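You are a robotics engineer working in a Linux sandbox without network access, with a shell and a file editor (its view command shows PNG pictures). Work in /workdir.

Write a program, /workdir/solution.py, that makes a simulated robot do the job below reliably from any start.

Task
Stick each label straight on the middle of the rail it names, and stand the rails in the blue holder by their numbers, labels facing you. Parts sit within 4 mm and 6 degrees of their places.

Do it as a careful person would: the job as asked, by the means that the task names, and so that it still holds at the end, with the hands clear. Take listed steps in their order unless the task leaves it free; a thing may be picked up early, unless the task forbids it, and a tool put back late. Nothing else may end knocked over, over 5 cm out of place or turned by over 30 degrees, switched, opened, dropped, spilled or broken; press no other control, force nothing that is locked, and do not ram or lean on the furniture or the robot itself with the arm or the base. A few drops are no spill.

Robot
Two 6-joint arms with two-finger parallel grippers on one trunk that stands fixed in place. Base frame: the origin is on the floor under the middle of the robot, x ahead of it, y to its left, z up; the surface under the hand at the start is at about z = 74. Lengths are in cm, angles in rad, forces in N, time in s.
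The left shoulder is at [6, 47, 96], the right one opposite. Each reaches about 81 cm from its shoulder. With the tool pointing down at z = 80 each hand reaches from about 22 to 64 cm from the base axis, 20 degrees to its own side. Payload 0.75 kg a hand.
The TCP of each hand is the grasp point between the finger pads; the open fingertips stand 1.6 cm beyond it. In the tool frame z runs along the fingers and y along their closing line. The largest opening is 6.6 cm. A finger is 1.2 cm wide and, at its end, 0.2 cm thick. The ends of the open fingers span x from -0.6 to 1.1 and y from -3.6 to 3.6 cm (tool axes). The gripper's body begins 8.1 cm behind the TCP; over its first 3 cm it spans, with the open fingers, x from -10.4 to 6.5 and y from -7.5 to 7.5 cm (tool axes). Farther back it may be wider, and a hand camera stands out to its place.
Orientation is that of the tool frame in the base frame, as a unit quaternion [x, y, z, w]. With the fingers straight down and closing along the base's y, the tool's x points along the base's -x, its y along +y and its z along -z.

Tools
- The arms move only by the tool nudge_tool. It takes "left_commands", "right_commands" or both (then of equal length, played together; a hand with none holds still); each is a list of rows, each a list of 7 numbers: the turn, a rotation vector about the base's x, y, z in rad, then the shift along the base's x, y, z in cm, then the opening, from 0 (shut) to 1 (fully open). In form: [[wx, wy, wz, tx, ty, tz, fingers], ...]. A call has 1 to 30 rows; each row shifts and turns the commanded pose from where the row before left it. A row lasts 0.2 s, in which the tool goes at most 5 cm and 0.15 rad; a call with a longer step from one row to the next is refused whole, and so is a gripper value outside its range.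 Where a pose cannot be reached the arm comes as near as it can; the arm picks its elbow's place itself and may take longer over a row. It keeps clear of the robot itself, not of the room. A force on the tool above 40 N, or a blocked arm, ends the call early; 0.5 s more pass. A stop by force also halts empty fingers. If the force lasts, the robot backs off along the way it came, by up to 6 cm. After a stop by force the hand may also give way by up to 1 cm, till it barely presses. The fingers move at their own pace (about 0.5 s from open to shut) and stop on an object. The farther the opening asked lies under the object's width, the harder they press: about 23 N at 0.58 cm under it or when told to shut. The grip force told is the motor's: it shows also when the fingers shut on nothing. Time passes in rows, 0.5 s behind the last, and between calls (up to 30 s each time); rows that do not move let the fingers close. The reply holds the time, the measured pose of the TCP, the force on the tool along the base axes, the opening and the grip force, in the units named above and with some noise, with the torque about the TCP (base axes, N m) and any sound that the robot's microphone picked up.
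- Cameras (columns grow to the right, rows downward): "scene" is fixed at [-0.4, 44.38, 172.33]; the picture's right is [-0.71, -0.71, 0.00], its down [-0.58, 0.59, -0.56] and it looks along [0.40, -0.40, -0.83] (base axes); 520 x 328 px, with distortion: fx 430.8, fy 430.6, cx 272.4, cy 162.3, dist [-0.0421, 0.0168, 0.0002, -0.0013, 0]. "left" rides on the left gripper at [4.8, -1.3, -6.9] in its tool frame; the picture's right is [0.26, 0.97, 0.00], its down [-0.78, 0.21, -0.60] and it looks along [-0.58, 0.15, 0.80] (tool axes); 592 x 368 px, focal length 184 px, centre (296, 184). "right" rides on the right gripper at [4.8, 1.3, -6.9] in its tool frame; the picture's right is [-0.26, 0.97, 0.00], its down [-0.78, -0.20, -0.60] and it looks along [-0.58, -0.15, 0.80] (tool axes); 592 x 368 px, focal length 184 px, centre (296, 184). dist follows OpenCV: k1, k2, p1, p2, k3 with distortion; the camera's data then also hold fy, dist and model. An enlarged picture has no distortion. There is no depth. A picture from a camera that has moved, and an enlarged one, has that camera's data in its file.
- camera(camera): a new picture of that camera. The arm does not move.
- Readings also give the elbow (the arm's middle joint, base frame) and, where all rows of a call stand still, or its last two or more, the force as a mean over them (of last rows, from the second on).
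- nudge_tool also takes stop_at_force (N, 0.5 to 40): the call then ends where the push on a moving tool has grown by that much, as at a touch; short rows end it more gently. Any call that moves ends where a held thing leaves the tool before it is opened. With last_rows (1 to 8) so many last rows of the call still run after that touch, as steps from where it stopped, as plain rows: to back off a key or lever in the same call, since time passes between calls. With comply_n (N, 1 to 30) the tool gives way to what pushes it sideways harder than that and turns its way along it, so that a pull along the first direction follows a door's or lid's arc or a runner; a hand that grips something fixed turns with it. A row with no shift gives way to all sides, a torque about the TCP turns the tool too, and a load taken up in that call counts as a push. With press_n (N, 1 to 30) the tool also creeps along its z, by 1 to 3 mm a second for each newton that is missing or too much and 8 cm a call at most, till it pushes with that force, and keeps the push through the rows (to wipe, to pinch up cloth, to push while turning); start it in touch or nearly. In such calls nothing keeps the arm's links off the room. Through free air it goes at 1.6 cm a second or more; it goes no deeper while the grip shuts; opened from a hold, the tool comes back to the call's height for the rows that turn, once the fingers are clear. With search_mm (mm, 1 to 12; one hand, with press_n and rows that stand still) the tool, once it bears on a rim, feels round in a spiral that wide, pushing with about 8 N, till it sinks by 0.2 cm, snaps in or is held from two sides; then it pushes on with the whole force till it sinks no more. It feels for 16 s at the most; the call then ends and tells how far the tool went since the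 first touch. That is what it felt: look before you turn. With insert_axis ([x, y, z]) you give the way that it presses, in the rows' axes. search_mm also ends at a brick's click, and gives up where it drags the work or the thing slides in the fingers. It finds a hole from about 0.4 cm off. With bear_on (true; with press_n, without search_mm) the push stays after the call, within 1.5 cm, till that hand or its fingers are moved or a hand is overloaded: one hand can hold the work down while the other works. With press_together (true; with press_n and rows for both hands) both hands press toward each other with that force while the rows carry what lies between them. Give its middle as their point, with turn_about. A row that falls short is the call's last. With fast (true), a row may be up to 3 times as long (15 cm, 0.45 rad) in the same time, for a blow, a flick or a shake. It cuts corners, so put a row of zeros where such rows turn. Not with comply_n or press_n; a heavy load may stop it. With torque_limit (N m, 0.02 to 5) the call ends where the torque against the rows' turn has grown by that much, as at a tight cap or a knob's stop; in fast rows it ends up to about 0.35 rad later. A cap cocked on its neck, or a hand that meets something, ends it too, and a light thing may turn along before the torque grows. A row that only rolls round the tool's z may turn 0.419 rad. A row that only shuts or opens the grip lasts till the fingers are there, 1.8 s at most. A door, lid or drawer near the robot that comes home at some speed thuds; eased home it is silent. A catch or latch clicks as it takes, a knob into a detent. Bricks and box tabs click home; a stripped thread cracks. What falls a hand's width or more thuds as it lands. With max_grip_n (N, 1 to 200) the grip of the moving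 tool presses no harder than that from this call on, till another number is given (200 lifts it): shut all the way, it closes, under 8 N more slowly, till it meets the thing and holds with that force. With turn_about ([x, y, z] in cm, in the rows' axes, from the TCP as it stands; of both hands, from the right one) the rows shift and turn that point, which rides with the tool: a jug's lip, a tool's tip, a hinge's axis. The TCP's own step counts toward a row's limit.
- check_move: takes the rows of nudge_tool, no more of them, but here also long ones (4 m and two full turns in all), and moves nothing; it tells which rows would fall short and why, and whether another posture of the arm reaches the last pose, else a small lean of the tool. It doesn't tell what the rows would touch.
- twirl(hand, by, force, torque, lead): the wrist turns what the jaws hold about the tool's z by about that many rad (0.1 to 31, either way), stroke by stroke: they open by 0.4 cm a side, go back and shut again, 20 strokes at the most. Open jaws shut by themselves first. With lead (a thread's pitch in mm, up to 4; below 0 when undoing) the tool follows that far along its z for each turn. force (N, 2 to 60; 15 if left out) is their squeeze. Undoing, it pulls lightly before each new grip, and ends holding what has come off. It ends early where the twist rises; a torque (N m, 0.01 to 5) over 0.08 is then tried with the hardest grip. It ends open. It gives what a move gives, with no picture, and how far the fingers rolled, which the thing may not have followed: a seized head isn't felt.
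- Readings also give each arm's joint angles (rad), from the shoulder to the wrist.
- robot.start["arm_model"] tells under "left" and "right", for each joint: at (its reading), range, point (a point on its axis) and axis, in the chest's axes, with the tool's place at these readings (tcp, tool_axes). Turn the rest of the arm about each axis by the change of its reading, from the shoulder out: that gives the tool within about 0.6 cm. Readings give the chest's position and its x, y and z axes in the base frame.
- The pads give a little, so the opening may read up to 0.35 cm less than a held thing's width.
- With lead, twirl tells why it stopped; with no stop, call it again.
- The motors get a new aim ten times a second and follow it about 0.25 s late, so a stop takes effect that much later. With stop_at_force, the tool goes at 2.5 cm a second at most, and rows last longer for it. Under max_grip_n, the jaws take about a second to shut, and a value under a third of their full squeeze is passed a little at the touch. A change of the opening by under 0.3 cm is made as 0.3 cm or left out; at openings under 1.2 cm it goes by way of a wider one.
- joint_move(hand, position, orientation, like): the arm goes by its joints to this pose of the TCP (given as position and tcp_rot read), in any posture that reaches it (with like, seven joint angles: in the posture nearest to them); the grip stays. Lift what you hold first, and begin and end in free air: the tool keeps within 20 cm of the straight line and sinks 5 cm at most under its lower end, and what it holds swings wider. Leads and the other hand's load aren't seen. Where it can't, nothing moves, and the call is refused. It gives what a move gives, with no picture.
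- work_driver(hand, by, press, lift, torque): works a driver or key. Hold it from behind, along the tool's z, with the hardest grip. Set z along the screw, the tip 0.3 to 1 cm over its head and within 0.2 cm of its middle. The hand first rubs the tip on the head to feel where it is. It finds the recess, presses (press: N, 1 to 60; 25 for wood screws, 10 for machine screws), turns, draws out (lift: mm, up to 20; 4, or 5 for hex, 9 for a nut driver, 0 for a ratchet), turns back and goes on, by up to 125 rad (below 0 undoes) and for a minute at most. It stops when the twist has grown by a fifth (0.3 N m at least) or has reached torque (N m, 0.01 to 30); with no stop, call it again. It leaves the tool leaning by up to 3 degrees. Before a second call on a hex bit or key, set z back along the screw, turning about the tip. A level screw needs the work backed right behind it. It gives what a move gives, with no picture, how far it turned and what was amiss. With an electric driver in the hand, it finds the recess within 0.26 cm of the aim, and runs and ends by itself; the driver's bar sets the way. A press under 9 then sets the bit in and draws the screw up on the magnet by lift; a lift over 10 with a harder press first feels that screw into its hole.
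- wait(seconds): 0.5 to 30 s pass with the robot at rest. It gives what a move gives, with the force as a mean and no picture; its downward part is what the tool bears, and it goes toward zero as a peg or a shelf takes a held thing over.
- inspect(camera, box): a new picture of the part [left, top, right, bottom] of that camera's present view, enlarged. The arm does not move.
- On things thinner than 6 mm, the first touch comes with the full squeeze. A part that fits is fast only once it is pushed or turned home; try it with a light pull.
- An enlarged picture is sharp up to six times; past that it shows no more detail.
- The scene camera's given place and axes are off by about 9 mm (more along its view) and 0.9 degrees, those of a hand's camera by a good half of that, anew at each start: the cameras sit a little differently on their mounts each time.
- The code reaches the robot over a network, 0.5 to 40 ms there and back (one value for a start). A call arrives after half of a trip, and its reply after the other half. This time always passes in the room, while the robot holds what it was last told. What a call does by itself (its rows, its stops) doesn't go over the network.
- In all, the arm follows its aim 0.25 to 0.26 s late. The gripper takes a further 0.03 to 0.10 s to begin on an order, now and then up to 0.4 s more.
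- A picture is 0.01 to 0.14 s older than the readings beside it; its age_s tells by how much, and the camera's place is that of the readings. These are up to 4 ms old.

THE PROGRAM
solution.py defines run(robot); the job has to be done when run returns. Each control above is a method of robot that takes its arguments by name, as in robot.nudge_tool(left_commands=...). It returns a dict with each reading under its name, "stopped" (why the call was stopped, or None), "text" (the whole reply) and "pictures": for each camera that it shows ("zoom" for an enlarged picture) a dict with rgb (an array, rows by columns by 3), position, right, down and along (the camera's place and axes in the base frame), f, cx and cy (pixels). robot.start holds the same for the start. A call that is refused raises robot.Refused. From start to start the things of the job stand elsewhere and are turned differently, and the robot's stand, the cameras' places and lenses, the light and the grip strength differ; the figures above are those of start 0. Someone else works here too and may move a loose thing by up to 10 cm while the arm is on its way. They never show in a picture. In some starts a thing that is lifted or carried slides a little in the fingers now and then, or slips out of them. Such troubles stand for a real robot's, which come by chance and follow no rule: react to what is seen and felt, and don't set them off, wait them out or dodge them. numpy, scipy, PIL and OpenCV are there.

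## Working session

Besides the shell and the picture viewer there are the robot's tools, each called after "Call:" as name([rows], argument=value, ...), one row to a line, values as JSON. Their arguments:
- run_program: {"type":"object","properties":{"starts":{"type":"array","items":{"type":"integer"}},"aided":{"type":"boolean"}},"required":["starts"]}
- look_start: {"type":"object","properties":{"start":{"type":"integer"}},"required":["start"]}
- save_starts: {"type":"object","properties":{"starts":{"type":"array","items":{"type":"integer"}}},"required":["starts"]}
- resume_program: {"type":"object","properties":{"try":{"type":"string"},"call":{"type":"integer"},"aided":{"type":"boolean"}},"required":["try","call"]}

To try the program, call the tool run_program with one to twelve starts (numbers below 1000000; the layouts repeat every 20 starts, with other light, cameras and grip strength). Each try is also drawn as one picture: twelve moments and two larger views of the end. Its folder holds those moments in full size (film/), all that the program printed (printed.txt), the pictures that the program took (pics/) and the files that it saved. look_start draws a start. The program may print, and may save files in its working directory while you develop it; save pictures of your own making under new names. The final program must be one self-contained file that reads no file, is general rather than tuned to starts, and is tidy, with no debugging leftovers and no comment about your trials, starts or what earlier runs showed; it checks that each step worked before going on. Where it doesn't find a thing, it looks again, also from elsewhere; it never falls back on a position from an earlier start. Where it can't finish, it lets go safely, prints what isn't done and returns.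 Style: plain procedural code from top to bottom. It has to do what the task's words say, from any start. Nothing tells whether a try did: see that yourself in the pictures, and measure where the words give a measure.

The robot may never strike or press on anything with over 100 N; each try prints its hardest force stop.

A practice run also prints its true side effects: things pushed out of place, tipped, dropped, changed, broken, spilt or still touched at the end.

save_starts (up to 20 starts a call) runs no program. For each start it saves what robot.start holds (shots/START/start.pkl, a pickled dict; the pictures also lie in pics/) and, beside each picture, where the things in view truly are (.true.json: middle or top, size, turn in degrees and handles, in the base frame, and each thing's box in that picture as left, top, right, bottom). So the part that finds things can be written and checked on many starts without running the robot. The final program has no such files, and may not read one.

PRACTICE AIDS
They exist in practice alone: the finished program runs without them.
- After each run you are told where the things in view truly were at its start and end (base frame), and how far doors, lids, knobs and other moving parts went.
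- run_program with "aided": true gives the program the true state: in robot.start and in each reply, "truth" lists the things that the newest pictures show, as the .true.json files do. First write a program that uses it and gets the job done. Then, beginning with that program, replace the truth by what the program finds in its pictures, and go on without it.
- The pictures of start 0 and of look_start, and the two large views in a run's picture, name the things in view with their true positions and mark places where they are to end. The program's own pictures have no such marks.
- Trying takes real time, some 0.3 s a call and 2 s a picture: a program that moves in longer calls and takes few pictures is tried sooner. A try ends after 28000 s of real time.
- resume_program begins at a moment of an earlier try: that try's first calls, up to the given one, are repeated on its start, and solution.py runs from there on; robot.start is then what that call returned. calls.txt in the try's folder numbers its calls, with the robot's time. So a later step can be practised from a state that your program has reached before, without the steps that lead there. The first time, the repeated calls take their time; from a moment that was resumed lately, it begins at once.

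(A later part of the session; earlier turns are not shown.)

View /workdir/v/m1.png

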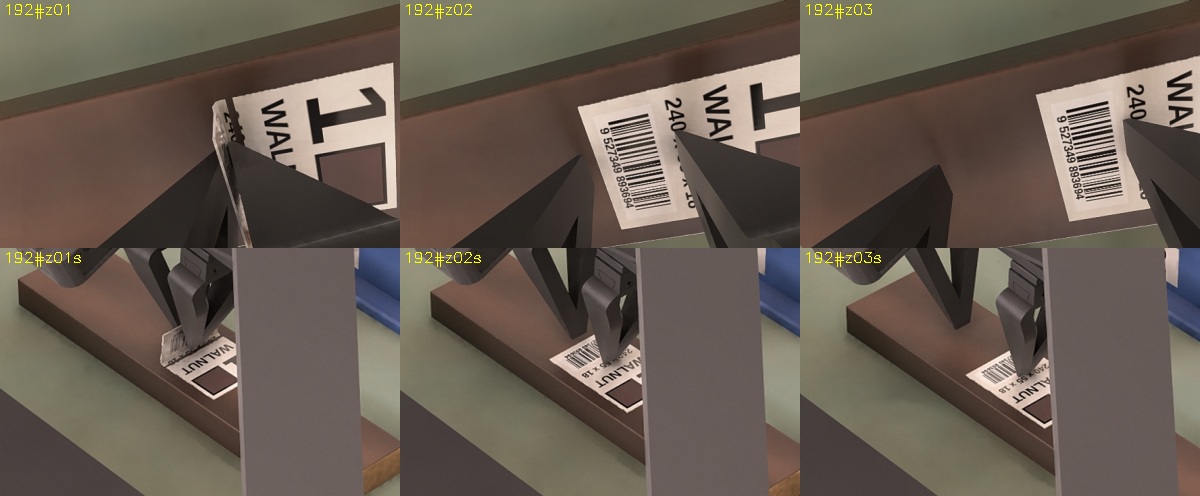

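```bash
cd /workdir && wc -l src/*.py && cat src/h_labels.py && cat src/f_plan.py
```

```text
  325 src/a_base.py
  200 src/b_see.py
  302 src/c_things.py
  143 src/d_room.py
   79 src/dev.py
  199 src/e_survey.py
  230 src/f_plan.py
  189 src/g_rails.py
  269 src/h_labels.py
  109 src/i_job.py
 2045 total


# ---------------------------------------------------------------- handling the labels

TOLERANCE = (0.4, 0.4, rad(6))      # of a label's place: across, along and in its turn
SLIDING_TILT = rad(7)               # a label that lies flatter than this has begun to stick
HOVERING_TILT = rad(11)
CREEP = 0.1                         # by which pinning draws a laid label back
GENTLE_GRIP = 16                    # N; with it the fingers close slowly
AJAR = 0.5                          # they close gently only this far, or they would not squeeze afterwards
MOST_PUSHED = 3.6                   # the dispenser is never moved farther than this
TILT_PER_CM = rad(20)               # how its tilt follows the height of the fingertips


def lead_label(T, rows, within=None, step=3.0):
    """Go through rows of a move with a label, which lies or is to lie at T."""
    for row in rows:
        for _ in range(3):
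            if slide("right", at_label(T, *row), within=within, step=step, opening=row[0]):
                break
            if "left the tool" not in S["reading"]["stopped"]:      # what became of the label is seen later
                raise Trouble("the fingers met something at the label")
        trace()  # DEV


def label_frame(off):
    """The frame of a label whose upper end is off its goal by x, y and a turn."""
    return shift(off[0], off[1] + 3) @ about_z(off[2]) @ shift(y=-3)


def errors(T):
    return np.array([T[0, 3], T[1, 3], yaw_of(T[:2, 0])])


def left_on_liner(view, name):
    """Where a label lies on the dispenser, on which it may have slid forward; None if it isn't there."""
    for ahead in (0, 2.5, 5):
        slot = S["on liner"][name] @ shift(y=ahead)
        off = match_print(view, name, place("dispenser") @ slot)
        if off is not None:
            return slot @ label_frame(off)
    return None


def push_dispenser(slot):
    """Move a dispenser that stands too near the arm's foot back a little, pushing low on its front where
    a label is gone; False if that can't be done."""
    planned, way = place("dispenser"), min(2.0, MOST_PUSHED - S["pushed"])
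    free = [x for x in (label_slot(k)[0, 3] for k in range(4))
            if all(abs(T[0, 3] - x) > 2 for T in S["on liner"].values())]
    if not free or way < 0.5:
        return False
    x = min(free, key=lambda x: abs(x - slot[0, 3]))
    side = np.sign(slot[0, 3] - x)
    tools = [shift(x + 2.5 * side, -1.8) @ pointing(rad(90 - aside * side), rad(52), rad(roll * side)) @ shift(*-TIP)
             for aside, roll in ((65, -90), (65, 0), (55, 0))]
    ways = [[shift(z=3) @ G, shift(z=-2.8) @ G, shift(0, 0.9 + way, -2.8) @ G] for G in tools]
    ways = [poses for poses in ways if passable("right", planned @ poses[:2], room(["dispenser"]), 0, 0)]
    if not ways:
        return False
    S["pushed"] += 0.5
    set_grip("right", FULL_GAP)
    travel("right", planned @ ways[0][0], 0.3)
    over, before, pushed = min(ways, key=lambda poses: shortfall("right", planned @ poses))
    say("push", [shortfall("right", planned @ poses) for poses in ways])  # DEV
    travel("right", planned @ over, 0.15)
    check_place("right", "dispenser", planned)
    set_grip("right", 0)
    T = place("dispenser")
    if creep("right", T @ before):
        creep("right", T @ pushed, slack=1.6)
    say("pushing", apply(inv(T) @ tool_pose("right"), TIP).round(2), S["reading"]["right_ft_force"]); look("right")  # DEV
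    creep("right", T @ over, 0.7)
    set_grip("right", FULL_GAP)
    set_place("dispenser", T @ shift(y=0.7 * way), (0.7, 0.7, 0.08))
    if not sight(look("right"), "dispenser"):
        search("dispenser", ["right"])
    S["pushed"] += max(norm(difference(T, place("dispenser"))[:2]) - 0.5, 0)
    say("pushed", difference(T, place("dispenser")).round(2))  # DEV
    return True


def go_to_label(name):
    """Bring the open fingers over the rail's label; returns the moves that take it."""
    arrived = False
    while True:
        (pitch, short), slot = plan_pick(name), S["on liner"][name]
        T = place("dispenser") @ slot
        cramped = (short > 0.3 or pitch > 75) and norm(T[:2, 3] - SHOULDER["right"][:2]) < 28
        if cramped and (arrived or pitch is None) and push_dispenser(slot):
            arrived = False
            continue
        if pitch is None or (arrived and short > 0.8):
            raise DeadEnd(f"can't get at the {name} label")
        way_in, peeling = picking(pitch, 0.1 * min(S["missed"].get(name, 0), 3))
        set_grip("right", way_in[0][0], GENTLE_GRIP)
        travel("right", at_label(T, *way_in[0]))
        if arrived:
            return way_in, peeling
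        arrived = True                                  # the robot's check of a move holds only from near by


def pick_label(name):
    """Get a fingertip under the label's free end, pinch it and peel it off the dispenser."""
    slot = S["on liner"].get(name)
    if slot is None or slot[1, 3] > OVERHANG - 0.6:
        raise DeadEnd(f"the {name} label doesn't stand out from the dispenser")
    take_turn("right")
    way_in, peeling = go_to_label(name)
    say("pick", name, way_in[0][1])  # DEV
    check_place("right", "dispenser", place("dispenser"))
    lead_label(place("dispenser") @ slot, way_in[1:2], 0.12)
    check_place("right", "dispenser", place("dispenser"))
    T = place("dispenser") @ slot
    lead_label(T, in_steps(way_in[1:3]))
    DEV["trace"] = [name, T]; trace()  # DEV
    lead_label(T, way_in[3:], step=0.4)
    S["grip"]["right"] = AJAR / FULL_GAP
    slide("right", at_label(T, *peeling[0]), step=0.4, within=None)
    set_grip("right", AJAR, GENTLE_GRIP)
    say("pinch", gap("right"))  # DEV
    set_grip("right", 0)
    say("pinch", gap("right"), S["reading"]["right_grip_force"], S["reading"]["right_ft_force"])  # DEV
    trace(); say("trace", *DEV.pop("trace")[3:])  # DEV
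    if not slide("right", *[at_label(T, *row) for row in peeling[1:]], within=None):
        lead_label(T, peeling[2:])
    view = look("right")
    depth_truth(name)  # DEV
    sight(view, "dispenser")
    left = left_on_liner(view, name)
    if left is not None:
        untouched = left[1, 3] - slot[1, 3] < 0.25
        S["on liner"][name], S["missed"][name] = left, untouched * (S["missed"].get(name, 0) + 1)
        raise Trouble(f"the {name} label stayed on the dispenser")
    del S["on liner"][name]
    S["label in hand"] = name


def sight_label(name, tilts=(0,)):
    """Measure a rail and the label on it; returns the label's frame on the rail's face and how
    steeply it rises behind its upper end, or None twice."""
    view = look("right")
    bare = dict(view, hidden=view["hidden"].copy())
    cover(bare, bare["hidden"], apply(inv(camera_pose(view)) @ place(name) @ ON_FACE, corners((2.3, 3.5, 0))))
    sight(bare, name)
    off = match_print(view, name, place(name) @ ON_FACE, tilts)
    view["marks"] = bare.get("marks", [])  # DEV
    say("tip", apply(inv(place(name) @ ON_FACE) @ tool_pose("right"), TIP - (0, gap("right") / 2, 0)).round(2), rail_error(name))  # DEV
    return (None, None) if off is None else (label_frame(off), off[3])


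def aim_by(name, seen, row):
    """The frame in which a row brings the held label from where it is seen to the rail's middle."""
    x, y, yaw = errors(inv(place(name) @ ON_FACE @ seen) @ tool_pose("right") @ inv(at_label(np.eye(4), *row)))
    return shift(x, y) @ about_z(yaw)


def lay_label(name):
    """Lower the held label step by step.  While only its far edge touches it still slides, and is steered
    to the rail's middle; if it takes hold off the middle, it is peeled up again.  Returns the frame that
    the moves refer to, and the last row."""
    aim, z, lower, sighted = shift(y=0.5), 3.5, 3.3, False
    for attempt in range(36):
        lead_label(place(name) @ ON_FACE @ aim, in_steps([laying(z), laying(lower)]))
        seen, tilt = sight_label(name, (0.05, 0.25, 0.45, 0.65))
        z, laid = apply(inv(place(name) @ ON_FACE) @ tool_pose("right"), TIP)[2], lower == LAID_HEIGHT
        if seen is None:
            lower = z - 0.3
        else:
            seen, sighted = shift(y=-CREEP) @ seen, True
            worst = norm(errors(seen) / TOLERANCE)
            if not laid:
                aim = aim_by(name, seen, laying(z))
            if tilt > SLIDING_TILT and not laid:
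                ready = tilt < HOVERING_TILT + rad(2) and worst < 0.3 + attempt / 80
                lower = z - min((tilt - (rad(3) if ready else HOVERING_TILT)) / TILT_PER_CM, 0.5)
            elif worst < 0.55 + attempt / 100:
                lower = LAID_HEIGHT
            else:
                say("peel")  # DEV
                lead_label(place(name) @ ON_FACE @ seen @ aim, in_steps([laying(z), PEELING_UP]))
                z, lower, laid = 3.2, 3.0, False
        if laid:
            break
        lower = max(lower, LAID_HEIGHT)
    say("aim", errors(aim).round(2))  # DEV
    if not sighted:
        S["label in hand"] = None
        raise DeadEnd(f"the {name} label is not in the fingers")
    return aim, laying(z)


def bend_label(name, aim, rows):
    """Go through rows with a label that has taken hold; the fingers part and meet at rest."""
    for a, b in zip(rows, rows[1:]):
        if (a[0] == 0) != (b[0] == 0):
            set_grip("right", b[0])
        else:
            lead_label(place(name) @ ON_FACE @ aim, in_steps([a, b]))


def pin_label(name, aim, rows, allowed):
    """Curl the laid label's end up and bring the front finger down on it.  If it springs loose it is steered
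    back; if it sticks farther off than the allowed share of the tolerance, it is peeled up again."""
    for k in range(1, len(rows)):
        bend_label(name, aim, rows[k - 1:k + 1])
        for _ in range(6):
            seen, tilt = sight_label(name, (0, 0.15))
            worst = 0 if seen is None else max(abs(errors(seen) / TOLERANCE))
            if worst < 0.4 or tilt < SLIDING_TILT:
                break
            say("steer")  # DEV
            aim = aim_by(name, seen, rows[k])
            creep("right", at_label(place(name) @ ON_FACE @ aim, *rows[k]))
        if worst > allowed + 0.1 * (rows[k][0] > 0):
            say("peel back")  # DEV
            bend_label(name, aim, rows[k::-1] + [PEELING_UP])
            return False
    return True


def press(rows=()):
    """Bear down with the right hand, and keep that up through the rows."""
    play("right", [[0] * 6 + [S["grip"]["right"]]] * 6 + list(rows), press_n=4, insert_axis=[0, 0, -1])
    show("dab")  # DEV


def stick_label(name):
    """Lay the held label on its rail, pin it with the front finger and draw the other one off its glue."""
    planned = place(name)
    take_turn("right")
    set_grip("right", 0)
    travel("right", at_label(planned @ ON_FACE, *OVER_RAIL[0]))
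    check_place("right", name, planned)
    lead_label(place(name) @ ON_FACE, OVER_RAIL[1:2], 0.15)
    check_place("right", name, place(name))
    lead_label(place(name) @ ON_FACE, OVER_RAIL[2:])
    for allowed in (0.65, 0.7, 0.75, 0.85, np.inf):
        aim, last = lay_label(name)
        if pin_label(name, aim, [last, *pinning(aim[1, 3])], allowed):
            break
    S["label in hand"], S["on rail"][name] = None, ON_FACE
    back = tool_pose("right")[:3, 1] * (PINNING[-1][0] - 6.4) / 2
    press(with_opening("right", [[0, 0, 0, *back, 0]], 6.4))
    sight_label(name, (0, 0.15))  # DEV
    slide("right", shift(z=2.5) @ tool_pose("right"), within=None)


def press_label(name):
    """Dab the label down all over, and measure where it sits."""
    sight_label(name)
    T = place(name) @ ON_FACE
    lead_label(T, [(1.2, 90, -0.6, 2)])
    for opening, x in ((1.2, 0), (2.8, 0), (4.8, 1.1), (4.8, -1.1)):
        lead_label(T @ shift(x), [(opening, 90, -opening / 2, z) for z in (1.2, 0.7, 0.3)])
        press()
        say("at", apply(inv(T) @ tool_pose("right"), TIP).round(2))  # DEV
        slide("right", shift(z=1.6) @ tool_pose("right"), within=None)
        say("up", apply(inv(T) @ tool_pose("right"), TIP).round(2))  # DEV
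    for pitch, z in ((90, 4), (90, 7), (75, 5), (100, 3)):
        lead_label(T, [(FULL_GAP, pitch, -FULL_GAP / 2, z)])
        seen, _ = sight_label(name)
        if seen is not None:
            S["on rail"][name] = ON_FACE @ seen
            if (abs(errors(seen)) < TOLERANCE).all():
                S["true"].add(name)
            say("LABEL", name, errors(seen).round(2))  # DEV
            break
    label_truth(name)  # DEV


# ---------------------------------------------------------------- planning

UP = shift(z=5)
ENOUGH = 0.5        # the least clearance of a planned move that the cameras guide
TIPPING = range(0, 91, 10)      # degrees by which a rail is raised
CLEAR_OF_TABLE = 7              # at this one it hangs free, still leaning back so that it can't fall on its label

FREE_END = 2.0                  # the part of a label that is bent up to pinch it

# Moves with a label.  Each row: opening, pitch in degrees, and the y and z of the fingertip on its glue side.
OVER_RAIL = [(0, 60, -4, 9), (0, 50, 0.3, 5.4), (0, 50, 0.1, 4)]
PEELING_UP = (0, 50, -0.7, 3.4)
LAID_HEIGHT = 1.3
PINNING = [(0, 68, -1.86, 1.4), (0, 85, -1.4, 1.6), (1.25, 85, -2.02, 1.55), (2.0, 95, -1.7, 1.55),
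           (3.2, 102, -1.65, 1.5), (3.2, 110, -1.63, 1.64), (3.2, 110, -1.78, 1.24)]


def laying(z):
    """The row that keeps the held label's far edge at its place while the fingertips sink to z."""
    return 0, 50, 0.022 * z ** 3 - 2.1, z


def pinning(deeper):
    """The rows that curl a laid label's end up and open the fingers over it, till the front one touches.
    The deeper the label is held, the farther the fingers draw back as they turn, so as not to push it."""
    return [(opening, pitch, y - 0.9 * max(deeper - 0.2, 0) * (np.cos(rad(50)) - np.cos(rad(pitch))), z)
            for opening, pitch, y, z in PINNING]


def at_label(T, opening, pitch, y, z):
    """The tool at a label whose frame is T, with the fingers closing across the paper."""
    return T @ shift(0, y, z) @ pointing(np.pi / 2, rad(pitch), np.pi / 2) @ shift(*((0, opening / 2, 0) - TIP))


def in_steps(rows):
    """The move from the first row through the others, in steps so small that the arm keeps to it."""
    steps = []
    for a, b in zip(rows, rows[1:]):
        count = int(max(np.abs(np.subtract(b, a)) / (0.41, 6.1, 0.31, 0.31))) + 1
        steps += [(0.4 * round(opening / 0.4), *rest) for opening, *rest in np.linspace(a, b, count + 1)[1:]]
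    return steps


def picking(pitch, bolder=0):
    """The way down behind a label's free end, under it and up till the end leans on the pad; and the pinch and
    the way off the liner.  The finger meets the end while it rises: pushed lengthwise, the label would slide."""
    c, s = np.cos(rad(pitch)), np.sin(rad(pitch))
    wide = max(0.4 * np.ceil(2 * FREE_END * np.sin(rad(pitch - 26)) / 0.4), 2.0)
    deep = min(0.56 / (c / s + 0.2), wide * c - 0.13)

    def under_end(bend, hold):
        return FREE_END * (1 - np.cos(rad(bend))) - 3 + hold * c + bolder, FREE_END * np.sin(rad(bend)) - hold * s

    way_in = [(-3.5, 4.5), (-3.45, 0.15 - deep), (max(deep * c / s - 3.2, -2.92) + bolder, -deep),
              under_end(20, 0.6), under_end(30, 0.65), under_end(max(pitch - 25, 34), 0.7)]
    way_out = [under_end(pitch, 0.9), (-0.85, 2.6), (-0.5, 3.5), (0.3, 5), (0, 9)]
    return [(wide, pitch, *point) for point in way_in], [(0, pitch, *point) for point in way_out]


def plan_pick(name):
    """The best pitch for taking the rail's label, and by how much the arm falls short there."""
    T, obstacles, short = place("dispenser") @ S["on liner"][name], room(), {}
    for least, pitch in product((0.1, -0.7, -1.5), (65, 60, 70, 55, 75, 50, 45, 80)):
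        way_in, peeling = ([at_label(T, *row) for row in part] for part in picking(pitch))
        if (pitch not in short and passable("right", way_in, obstacles, picking(pitch)[0][0][0], least)
                and passable("right", peeling, obstacles, 0, least)):
            short[pitch] = shortfall("right", [shift(x=-0.3) @ G for G in way_in])
            if short[pitch] == 0:
                break
    say("short", short)  # DEV
    return min(short.items(), key=lambda item: item[1], default=(None, np.inf))


def can_label(name, T):
    poses = [at_label(T @ ON_FACE, *row) for row in (OVER_RAIL[1], laying(LAID_HEIGHT), PINNING[1], PINNING[-1])]
    return passable("right", poses, room([name]), 2.0, ENOUGH, step=4)


def grasp_pose(along, pitch):
    """The tool in a rail's frame, across its width and leaning toward its lower end."""
    return shift(0, along, 0.45 * abs(np.cos(rad(pitch))) - 0.55) @ pointing(-np.pi / 2, rad(pitch)) @ shift(*-TIP)


def tipped(name, T, twist, drag, angle, fallen=False):
    """A rail that is tipped up from T over its lower end, while it turns by twist and is lifted; or where it
    would come to lie if it fell from there.  With drag, that end trails along the table toward the hand."""
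    hinge = shift(0, -RAIL_LENGTH[name] / 2, -RAIL_THICKNESS / 2)
    foot = (T @ hinge @ shift(y=drag * RAIL_LENGTH[name] * (1 - np.cos(rad(angle))))
            @ about_z(twist * (angle / 90) ** (1 + drag)))
    if fallen:
        return foot @ inv(hinge)
    return shift(z=0.25 * min(angle / 20, 1) + max(angle - 50, 0) / 10) @ foot @ about_x(rad(angle)) @ inv(hinge)


def raising(name, T, twist, drag):
    return [tipped(name, T, twist, drag, angle) for angle in TIPPING]


def space_round(name, T, obstacles):
    """The room that a rail lying at T has beside and above it, and to the table's rim."""
    balls = np.vstack([rail_balls(name, T), rail_balls(name, UP @ T)])
    return min(room_around(balls, obstacles).min(), on_map("to rim", balls).min() - 1)


def over_pocket(name, height):
    """An upright rail with its lower end this high over the holder's top."""
    return shift(z=HOLDER_HEIGHT - POCKET_FLOOR + height) @ standing(name)


def way_to_holder(name, upright):
    """From upright on the table to over the pocket, coming in from the front."""
    over = over_pocket(name, 2.0)
    return [shift(z=over[2, 3] - upright[2, 3]) @ upright, over @ shift(z=4), over]


def end_grasps(name):
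    """The hands and grasps with which the rail can be put in its pocket."""
    found, obstacles = [], room([name])
    for hand, pitch in product(("right", "left"), (65, 55, 75, 85)):
        G = grasp_pose(RAIL_LENGTH[name] / 2 - 2.6, pitch)
        seated = standing(name) @ G
        if passable(hand, [over_pocket(name, 2.0) @ G, seated, seated @ shift(z=-4)], obstacles, 6.2, 0.1):
            found.append((hand, G))
    return found


def plan_standing(name, T, grasps, space):
    """Hand, grasp, twist and drag that take a rail lying at T to its pocket; None if there are none.
    As it leaves the table it leans over a place with so much space round it."""
    obstacles, total = room([name]), wrap(value("holder")[2] - yaw_of(T[:2, 0]))
    for hand, G in grasps:
        if not passable(hand, [UP @ T @ G, T @ G], obstacles, FULL_GAP, ENOUGH):
            continue
        load = rail_balls(name, inv(G))
        for drag, twist in product((0, 0.5, 1), (total, total / 2, 0)):
            if space_round(name, tipped(name, T, twist, drag, TIPPING[CLEAR_OF_TABLE], fallen=True), obstacles) < space:
                continue
            poses = raising(name, T, twist, drag)
            if passable(hand, [R @ G for R in poses + way_to_holder(name, poses[-1])], obstacles, RAIL_WIDTH, 0.4, load, 4):
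                return hand, G, twist, drag
    return None


CARRY_GRASPS = [about_z(half_turn) @ grasp_pose(along, pitch)
                for along, pitch in sorted(product((0, 2.5, -2.5, 4, -4), (90, 75, 105, 60, 120)),
                                           key=lambda g: g[0] ** 2 + abs(g[1] - 90) / 3) for half_turn in (0, np.pi)]


def lifting(name, T, hand, G, obstacles, least):
    """Poses in which a hand lifts a rail from T, drawing it out first if need be; None if it can't."""
    if not passable(hand, [UP @ T @ G, T @ G], obstacles, FULL_GAP, least, step=5):
        return None
    least = min(0.2, room_around(rail_balls(name, T), obstacles).min() - 0.15)
    for out in (0, 2.5, -2.5, 5, -5, 10, -10):
        poses = [UP @ T] if out == 0 else [T @ shift(z=0.6), T @ shift(0, out, 0.6), UP @ T @ shift(y=out)]
        if passable(hand, [R @ G for R in [T] + poses], obstacles, RAIL_WIDTH, least, rail_balls(name, inv(G))):
            return poses
    return None


def ways_to_lift(name, T):
    """All the hands and grasps that lift a rail from T, the roomy ones first."""
    obstacles, found = room([name]), {}
    for least, k, hand in product((0.85, 0.2), range(len(CARRY_GRASPS)), HANDS):
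        if (hand, k) not in found and not (hand == "right" and S["label in hand"]):
            if poses := lifting(name, T, hand, CARRY_GRASPS[k], obstacles, least):
                found[hand, k] = poses
    return [(hand, CARRY_GRASPS[k], poses) for (hand, k), poses in found.items()]


def free_places(name):
    """Places on the table with room round the rail, the roomy ones before the holder first."""
    obstacles, found, handy = room([name]), [], place("holder") @ shift(y=-15)
    for x, y, yaw in product(range(22, 60, 2), range(-54, 40, 3), rad(range(0, 180, 15))):
        T = shift(x, y, value("table")[0] + RAIL_THICKNESS / 2) @ about_z(yaw)
        space = space_round(name, T, obstacles)
        if space > 1.2:
            found.append((norm(T[:2, 3] - handy[:2, 3]) / 7 - min(space, 3.5), T))
    return [T @ about_z(half_turn) for _, T in sorted(found, key=lambda f: f[0]) for half_turn in (0, np.pi)]


def directions(name, T):
    """The frames that a rail at T may be given: a bare rail has no top end yet."""
    return [T] if name in S["on rail"] else [T, T @ about_z(np.pi)]


def plan_carry(name, suits, tries=None):
    """Hand, grasp, lift and goal of the next carry that brings a rail to a place that suits, of which
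    only so many are tried; None if there is none."""
    obstacles, places, goals = room([name]), free_places(name), []
    ways = ways_to_lift(name, place(name))
    nudge = shift(0.6, 0.6) @ about_z(0.05)

    def way_to(goal, ways):
        return next(((hand, G, poses, T) for hand, G, poses in ways for T in directions(name, goal)
                     if passable(hand, [UP @ T @ G, T @ G], obstacles, FULL_GAP, 0.85, step=5)), None)

    for T in places[:tries] if ways else ():
        if all(suits(T @ N) for N in (np.eye(4), nudge, inv(nudge))):
            goals.append(T)
            if plan := way_to(T, ways):
                return plan
            if len(goals) == 25:
                break
    halfway = (plan for T in places if (plan := way_to(T, ways)))
    for plan in islice(halfway, 0, 600 if goals else 0, 7):
        onward = ways_to_lift(name, plan[3])
        if any(way_to(goal, onward) for goal in goals):
            return plan
    return None


def plan_shove(name):
    """Hand, tool pose and shift, both in the rail's frame, of a push with shut fingers after which a rail
    that lies in a tight spot can be lifted; None if there is none."""
    T, obstacles, everything = place(name), room([name]), room()
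    for length, direction in product((2.5, 5, 8), np.array([(1, 0, 0), (-1, 0, 0), (0, 1, 0), (0, -1, 0)])):
        way = shift(*length * direction)
        if space_round(name, T @ way, obstacles) < 0 or len(ways_to_lift(name, T @ way)) < 3:
            continue
        behind = shift(*-direction * (shape(name)[0][1] + 1.4))
        for least, pitch, heading, roll, hand in product((0.5, 0.1), (90, 70, 55), range(0, 360, 45),
                                                         range(0, 360, 90), HANDS):
            G = behind @ pointing(rad(heading), rad(pitch), rad(roll)) @ shift(*-TIP)
            if (passable(hand, [UP @ T @ G, T @ G], everything, 0, least)
                    and passable(hand, [T @ G, T @ way @ G, UP @ T @ way @ G], obstacles, 0, least)):
                return hand, G, way
    return None
```

```bash
cd /workdir && cat src/a_base.py src/i_job.py && cat exp_pin.py exp.py exp_job.py mk.sh ed.py
```

```text
"""Label the four rails and stand them in the blue holder.

Lengths are in cm and poses are 4 x 4 matrices in the base frame.  The arms' readings are off by
some degrees, so one Kalman filter learns each arm's joint offsets and camera mount together with
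the places of the things, from the edges that the hand cameras see.
"""
import re
from itertools import islice, permutations, product

import cv2
import numpy as np

S = {}          # the robot, its last readings and all that has been learnt so far
HANDS = ("left", "right")


class Trouble(Exception):
    """A step did not work."""


class DeadEnd(Trouble):
    """A step can't be taken as things stand."""


# ---------------------------------------------------------------- geometry

inv = np.linalg.inv
norm = np.linalg.norm
rad = np.radians


def unit(v):
    return np.array(v, float) / norm(v)


def wrap(angle):
    return (angle + np.pi) % (2 * np.pi) - np.pi


def turn(vector):
    return cv2.Rodrigues(np.array(vector, float))[0]


def turn_vector(R):
    v = np.array([R[2, 1] - R[1, 2], R[0, 2] - R[2, 0], R[1, 0] - R[0, 1]]) / 2
    sine, cosine = norm(v), (np.trace(R) - 1) / 2
    if cosine < -0.99:
        return cv2.Rodrigues(R)[0].ravel()
    return v * (np.arctan2(sine, cosine) / sine if sine > 1e-9 else 1)


def frame(R=np.eye(3), p=(0, 0, 0)):
    T = np.eye(4)
    T[:3, :3], T[:3, 3] = R, p
    return T


def shift(x=0, y=0, z=0):
    return frame(p=(x, y, z))


def about_x(a):
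    c, s = np.cos(a), np.sin(a)
    return np.array([[1, 0, 0, 0], [0, c, -s, 0], [0, s, c, 0], [0, 0, 0, 1.0]])


def about_y(a):
    c, s = np.cos(a), np.sin(a)
    return np.array([[c, 0, s, 0], [0, 1, 0, 0], [-s, 0, c, 0], [0, 0, 0, 1.0]])


def about_z(a):
    c, s = np.cos(a), np.sin(a)
    return np.array([[c, -s, 0, 0], [s, c, 0, 0], [0, 0, 1, 0], [0, 0, 0, 1.0]])


def apply(T, points):
    return np.asarray(points, float) @ T[:3, :3].T + T[:3, 3]


def small_move(d):
    return frame(turn(d[3:]), d[:3])


def difference(A, B):
    """The shift and turn, in the axes of A, that lead from A to B."""
    D = inv(A) @ B
    return np.r_[D[:3, 3], turn_vector(D[:3, :3])]


def between(A, B, share):
    return A @ small_move(difference(A, B) * share)


def pointing(heading, pitch, roll=0):
    """Fingers along a heading, pitched below the level; at roll 0 the camera is underneath."""
    return about_z(heading) @ about_y(np.pi / 2 + pitch) @ about_z(roll)


def yaw_of(v):
    return np.arctan2(v[1], v[0])


# ---------------------------------------------------------------- the arms

SHOULDER = {"left": np.array([6.0, 47.0, 96.0]), "right": np.array([6.0, -47.0, 96.0])}
UPPER_ARM, ELBOW_BEND, FOREARM, HAND = 30.585, 0.19595, 30.0, 19.97
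JOINT_RANGE = np.array([[-3.05, -1.81, 0.04, -3.05, -1.83, -3.05], [3.05, 1.22, 3.1, 3.05, 2.19, 3.05]])
FRICTION_LAG = np.array([0.0025, 0.012, 0.0065, 0.004, 0.005, 0.003])
FULL_GAP = 6.6
TIP = np.array([0.36, 0.0, 1.5])       # middle of the shut fingertips in the tool frame


def forward(hand, q):
    a, b = q[1] + ELBOW_BEND, q[1] + q[2]
    wrist = shift(UPPER_ARM * np.sin(a) + FOREARM * np.sin(b), 0, UPPER_ARM * np.cos(a) + FOREARM * np.cos(b))
    return (shift(*SHOULDER[hand]) @ about_z(q[0]) @ wrist @ about_y(b) @ about_z(q[3])
            @ about_y(q[4]) @ about_z(q[5]) @ shift(z=HAND))


def inverse(hand, T):
    """Joint angles with the elbow up and the wrist bent down; None where the arm is too short."""
    wrist = T[:3, 3] - HAND * T[:3, 2] - SHOULDER[hand]
    d = norm(wrist)
    if not 2 < d < UPPER_ARM + FOREARM - 0.01:
        return None
    waist, lean = yaw_of(wrist), np.arccos(wrist[2] / d)
    a = lean - np.arccos((UPPER_ARM ** 2 + d * d - FOREARM ** 2) / (2 * UPPER_ARM * d))
    b = lean + np.arccos((FOREARM ** 2 + d * d - UPPER_ARM ** 2) / (2 * FOREARM * d))
    M = (about_z(waist) @ about_y(b)).T[:3, :3] @ T[:3, :3]
    return np.array([waist, a - ELBOW_BEND, b - a + ELBOW_BEND, np.arctan2(M[1, 2], M[0, 2]),
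                     np.arccos(np.clip(M[2, 2], -1, 1)), np.arctan2(M[2, 1], -M[2, 0])])


def joints(hand):
    q = np.array(S["reading"][hand + "_joint angles"])[[0, 1, 3, 4, 5, 6]]
    return q * [-1, 1, 1, -1, 1, -1] if hand == "left" else q


def gap(hand):
    return S["reading"][hand + "_finger_gap"]


def joint_errors(hand, q, x=None):
    """True minus read joint angles: fixed offsets, and a sag that grows with the reach."""
    e = value(hand, x)
    a, b = np.sin(q[1] + ELBOW_BEND), np.sin(q[1] + q[2])
    return e[:6] + [0, e[6] * (a + b - 1.2), e[7] * (b - 0.9), 0, 0, 0]


def tool_pose(hand):
    q = joints(hand)
    return forward(hand, q + joint_errors(hand, q))


def joints_for(hand, T):
    """What the joints have to read for the tool to be truly at T; None if out of reach."""
    q = inverse(hand, T)
    if q is None:
        return None
    q = q - joint_errors(hand, q)
    return q if (q > JOINT_RANGE[0]).all() and (q < JOINT_RANGE[1]).all() else None


# ---------------------------------------------------------------- the filter

def add_unknown(name, mean, spread):
    """Enter an unknown in the filter, or forget what was known of it."""
    if name not in S["index"]:
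        n = len(S["x"])
        S["index"][name] = slice(n, n + len(mean))
        S["x"], S["P"] = np.pad(S["x"], (0, len(mean))), np.pad(S["P"], (0, len(mean)))
    i = S["index"][name]
    S["x"][i] = mean
    S["P"][i, :] = S["P"][:, i] = 0
    S["P"][i, i] = np.diag(np.square(spread))


def value(name, x=None):
    return (S["x"] if x is None else x)[S["index"][name]]


def sensitivity(pose_of, names, x):
    """The pose that the state x stands for, and how it changes with the named unknowns."""
    T, H = pose_of(x), np.zeros((6, len(x)))
    for name in names:
        for k in range(S["index"][name].start, S["index"][name].stop):
            nudged = x.copy()
            nudged[k] += 1e-4
            H[:, k] = difference(T, pose_of(nudged)) / 1e-4
    return T, H


def learn(pose_of, names, seen, noise):
    """An iterated Kalman update from a seen pose; one too far from the expected is left out."""
    x = S["x"]
    for _ in range(3):
        expected, H = sensitivity(pose_of, names, x)
        residual = difference(expected, seen) + H @ (x - S["x"])
        weight = inv(H @ S["P"] @ H.T + noise)
        gain = S["P"] @ H.T @ weight
        x = S["x"] + gain @ residual
    if not residual @ weight @ residual < 45:
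        return False
    P = S["P"] - gain @ H @ S["P"]
    S["x"], S["P"] = x, (P + P.T) / 2
    return True


# ---------------------------------------------------------------- moving

def play(hand, rows, **options):
    for k in range(0, len(rows), 30):
        part = [[float(v) for v in row] for row in rows[k:k + 30]]
        S["reading"] = S["robot"].nudge_tool(**{hand + "_commands": part}, **options)
        if S["reading"]["stopped"]:
            stop_note(hand)  # DEV
            return False
    return True


def rows_through(hand, path):
    poses = [forward(hand, q) for q in path]
    return np.array([np.r_[turn_vector(B[:3, :3] @ A[:3, :3].T), B[:3, 3] - A[:3, 3], S["grip"][hand]]
                     for A, B in zip(poses, poses[1:])])


def shortfall(hand, poses):
    """By how much the robot would fall short of the poses in order to keep clear of itself."""
    path = [joints_for(hand, T) for T in poses]
    if any(q is None for q in path):
        return np.inf
    rows = rows_through(hand, [*np.linspace(joints(hand), path[0], 9), *path[1:]])
    text = S["robot"].check_move(**{hand + "_commands": rows.tolist()})["text"]
    return max((float(cm) for row, cm in re.findall(r"row (\d+): [^;]*; short by ([\d.]+)", text) if int(row) >= 8),
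               default=0)


def rows_along(hand, path, step=4.5):
    """Rows that follow a path of joint angles."""
    rows = []
    for q0, q1 in zip(path, path[1:]):
        for n in range(1, 200):
            part = rows_through(hand, np.linspace(q0, q1, n + 1))
            if (norm(part[:, :3], axis=1).max() < 0.14 and norm(part[:, 3:6], axis=1).max() < step
                    and np.abs(q1 - q0).max() / n < 0.2):
                break
        rows += list(part)
    return rows


def with_opening(hand, rows, opening):
    """The same move, with the fingers going to a new opening on the way."""
    change = opening / FULL_GAP - S["grip"][hand]
    stages = max(1, int(abs(change) * FULL_GAP / 0.4))
    parts = -(-stages // len(rows))
    rows = np.repeat(np.array(rows) / parts, parts, axis=0)
    rows[:, 6] = S["grip"][hand] + change * np.ceil(np.arange(1, len(rows) + 1) * stages / len(rows)) / stages
    rows[:, 6], S["grip"][hand] = np.clip(rows[:, 6], 0, 1), opening / FULL_GAP
    return rows


def follow(hand, path, step=4.5, opening=None):
    """Lead the joints along a path; each one's command runs ahead by what friction holds back.
    What they fall short beyond that is made up for in the next move."""
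    commands, last = [joints(hand) + S["lead"][hand]], joints(hand)
    for q in path:
        moves = np.abs(q - last) > 0.0016
        lead = 0.85 * FRICTION_LAG * np.sign(q - last) * moves
        last = np.where(moves, q, last)
        commands.append(last + lead)
    rows = rows_along(hand, commands, step)
    done = play(hand, rows if opening is None else with_opening(hand, rows, opening))
    S["lead"][hand] = np.clip(commands[-1] - joints(hand), -FRICTION_LAG, FRICTION_LAG) if done else np.zeros(6)
    return done


def settle(hand, q, within=0.1, tries=8):
    """Each move ends a little off by chance: try again till the tool is near enough."""
    for k in range(tries):
        d = difference(forward(hand, joints(hand)), forward(hand, q))
        if norm(d[:3]) < within * (1 + k / tries) and norm(d[3:]) < 0.01 + within / 15:
            break
        if k > 1 and norm(d[:3]) > within + 1:
            raise Trouble(f"the {hand} arm is held back")
        follow(hand, [q])


def line(hand, poses, step=3.0):
    """Joint path on which the tool goes straight from pose to pose; None if it can't."""
    path = []
    for A, B in zip(poses, poses[1:]):
        d = difference(A, B)
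        n = int(max(norm(d[:3]) / step, norm(d[3:]) / 0.12)) + 1
        path += [joints_for(hand, between(A, B, k / n)) for k in range(1, n + 1)]
    if any(q is None for q in path) or (len(path) > 1 and np.abs(np.diff(path, axis=0)).max() > 1):
        return None
    return path


def slide(hand, *poses, step=3.0, within=0.1, **options):
    """Go in straight lines through the poses, and settle on the last unless within is None."""
    path = line(hand, [tool_pose(hand), *poses], step)
    if path is None:
        raise Trouble(f"the {hand} arm can't reach")
    done = follow(hand, path, **options)
    if done and within:
        settle(hand, path[-1], within)
    return done


def creep(hand, goal, step=0.35, slack=0.8):
    """Go straight to a pose in small steps, which the arm keeps to best; False if the tool is held back."""
    start = tool_pose(hand)
    count = int(norm(difference(start, goal)[:3]) / step) + 1
    for k in range(1, count + 1):
        T = between(start, goal, k / count)
        if not slide(hand, T, within=None) or norm(difference(tool_pose(hand), T)[:3]) > slack:
            return False
    return True


def set_grip(hand, opening, force=200):
    S["grip"][hand] = opening / FULL_GAP
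    play(hand, [[0] * 6 + [S["grip"][hand]]], max_grip_n=force)


# ---------------------------------------------------------------- the job

def advance(name):
    """Take the next step with a rail: bring it to a place that suits, label it, or stand it."""
    if S["where"].get(name) in HANDS:
        return put_back(S["where"][name], name)
    for thing in (name, "holder"):
        if thing not in S["where"] or thing in S["lost"]:
            search(thing, ["right", "left"])
            return S["lost"].discard(thing)
    grasps = end_grasps(name)

    def stands_freely(T):
        return plan_standing(name, T, grasps, 0.3)

    def stands(T):
        return plan_standing(name, T, grasps, -np.inf)

    def labels(T):
        return can_label(name, T)

    def suits_both(T):
        return labels(T) and stands_freely(T)

    needs = [(stands_freely, None), (stands, None)] if name in S["on rail"] else [(suits_both, 800), (labels, None)]
    for suits, tries in needs:
        T = next((T for T in directions(name, place(name)) if not leans(name) and suits(T)), None)
        if T is None:
            if plan := plan_carry(name, suits, tries):
                say("carry", name, plan[0], plan[3][:2, 3].round(0))  # DEV
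                return carry(name, *plan)
        elif name in S["on rail"]:
            say("raise", name, suits(T)[0], np.round(suits(T)[2:], 1))  # DEV
            return stand(name, *suits(T))
        else:
            value(name)[2] = yaw_of(T[:2, 0])
            if S["label in hand"] != name:
                pick_label(name)
            stick_label(name)
            return press_label(name)
    if len(ways_to_lift(name, place(name))) < 3 and (plan := plan_shove(name)):
        say("shove", name, plan[0], plan[2][:2, 3])  # DEV
        return shove(name, *plan)
    raise DeadEnd(f"no way to handle the {name} rail where it lies")


def recover():
    """After a setback: note a rail that has left the working hand, and get that hand up and free."""
    hand = S["working"]
    for name in held_by(hand):
        set_grip(hand, 0)
        if grips(hand, name):
            return
    empty = not (hand == "right" and S["label in hand"])
    if empty and gap(hand) > 1:
        set_grip(hand, min(gap(hand) + 1, FULL_GAP))
    path = line(hand, [tool_pose(hand), shift(z=3) @ tool_pose(hand)])
    if path:
        follow(hand, path)
    if empty:
        set_grip(hand, FULL_GAP)


def work():
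    """Do the rails one by one, the short ones first, so that no finger works beside a taller one."""
    setbacks = dict.fromkeys(RAIL_LENGTH, 0)
    for _ in range(80):
        todo = [name for name in RAIL_LENGTH if S["where"].get(name) != "holder" or name in S["lost"]]
        todo = held_by(S["working"]) or [name for name in todo if S["label in hand"] in (name, None)]
        name = min(todo, key=lambda n: setbacks[n] // 3, default=None)
        if name is None or setbacks[name] >= 12:
            return
        try:
            advance(name)
        except (Trouble, S["robot"].Refused) as trouble:
            if DEV.get("m", 0) > 10: return  # DEV
            say("SETBACK", trouble); mishap(name)  # DEV
            setbacks[name] += 3 if isinstance(trouble, DeadEnd) else 1
            recover()


def finish():
    """Set down what a hand may still hold, and take both hands out of the way."""
    for hand in sorted(HANDS, key=lambda h: h != S["working"]):
        if held_by(hand):
            play(hand, [[0, 0, 0, 0, 0, -1, 0]] * 30, stop_at_force=15)
            set_grip(hand, FULL_GAP)
            grips(hand, held_by(hand)[0])
            recover()
        park(hand)


def run(robot):
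    begin(robot)
    for steps in ((survey, study_labels, work), (finish,)):
        try:
            for step in steps:
                step()
        except (Trouble, robot.Refused) as trouble:
            print("Stopped:", trouble)
    for name in RAIL_LENGTH:
        if name not in S["on rail"]:
            print(f"Not done: the {name} rail has no label.")
        elif name not in S["true"]:
            print(f"Not done: the label was not seen true on the middle of the {name} rail.")
        if S["where"].get(name) != "holder" or name in S["lost"]:
            print(f"Not done: the {name} rail is not in the holder.")
def setup(robot):
    global name,aim
    name='walnut'
    restore_at(robot,'096_start192',150,[name],['grey','oak','white']); S['grip']['right']=0; S['label in hand']=name
    aim=shift(-.22,.32)@about_z(.01); DEV['zoom']=1; DEV['r0']=place(name)
def tr():
    seen,tilt=sight_label(name,(0,.15,.3)); p=apply(inv(place(name) @ ON_FACE) @ tool_pose("right"), TIP - (0, gap("right") / 2, 0))
    t=truth(name+' rail label',S['reading']); 
    print(f"{100*p[1]:.0f},{100*p[2]:.0f}|"+(f"{100*errors(seen)[1]:.0f},{np.degrees(tilt):.0f}" if seen is not None else '?')+f" r{10*difference(DEV['r0'],place(name))[1]:.0f}"+(f" h{10*(t['foot_top_z'][1]-75.8):.0f} t{t['tilt']:.0f}" if t else '')+f" f{S['reading']['right_ft_force'][2]:.0f}",end='; ')
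    return seen is not None and abs(errors(seen)[1])<.5
def go(rows):
    for k in range(1,len(rows)):
        bend_label(name,aim,rows[k-1:k+1])
        if not tr(): return False
    return True
def setup(robot):
    global name,aim
    name='walnut'
    restore_at(robot,'096_start192',150,[name],['grey','oak','white']); S['grip']['right']=0; S['label in hand']=name
    aim=shift(-.22,.32)@about_z(.01); DEV['zoom']=1; DEV['r0']=place(name)
def tr():
    seen,tilt=sight_label(name,(0,.15,.3)); p=apply(inv(place(name) @ ON_FACE) @ tool_pose("right"), TIP - (0, gap("right") / 2, 0))
    t=truth(name+' rail label',S['reading']); 
    print(f"{100*p[1]:.0f},{100*p[2]:.0f}|"+(f"{100*errors(seen)[1]:.0f},{np.degrees(tilt):.0f}" if seen is not None else '?')+f" r{10*difference(DEV['r0'],place(name))[1]:.0f}"+(f" h{10*(t['foot_top_z'][1]-75.8):.0f} t{t['tilt']:.0f}" if t else '')+f" f{S['reading']['right_ft_force'][2]:.0f}",end='; ')
    return seen is not None and abs(errors(seen)[1])<.5
def go(rows):
    for k in range(1,len(rows)):
        bend_label(name,aim,rows[k-1:k+1])
        if not tr(): return False
    return True
def run(robot):
    setup(robot); tr()
    lead_label(place(name)@ON_FACE@aim,in_steps([laying(1.3),(0,68,-1.86,1.4),(0,85,-1.45,1.6),(0,93,-1.3,1.6)]))
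    tr()
    for f in (12,12,12,16):
        play("right", [[0] * 6 + [S["grip"]["right"]]] * 8, press_n=f, insert_axis=[0, 0, -1]); tr()
    both(1)
    press(); tr()
    back = tool_pose("right")[:3, 1] * (0 - 2.4) / 2
    press(with_opening("right", [[0, 0, 0, *back, 0]], 2.4)); tr(); both(2)
    press(with_opening("right", [[0, 0, 0, *back, 0]], 4.8)); tr(); both(3)
job=run
def run(robot):
    try: job(robot)
    except Exception:
        import traceback; t=traceback.format_exc(); open('crash.txt','w').write(t); say('SETBACK CRASH',t.strip().split('\n')[-1]); dump(); raise SystemError('crash') from None
    dump()
cd /workdir; cat src/[a-z]_*.py src/dev.py exp.py > solution.py; python3 -m py_compile solution.py
def sub(f,a,b):
    f='/workdir/src/'+f+'.py'; s=open(f).read(); assert s.count(a)==1,(f,a,s.count(a)); open(f,'w').write(s.replace(a,b))
def cut(f,a,b,new):
    f='/workdir/src/'+f+'.py'; s=open(f).read(); i=s.index(a); j=s.index(b,i) if b else len(s); open(f,'w').write(s[:i]+new+s[j:])
```

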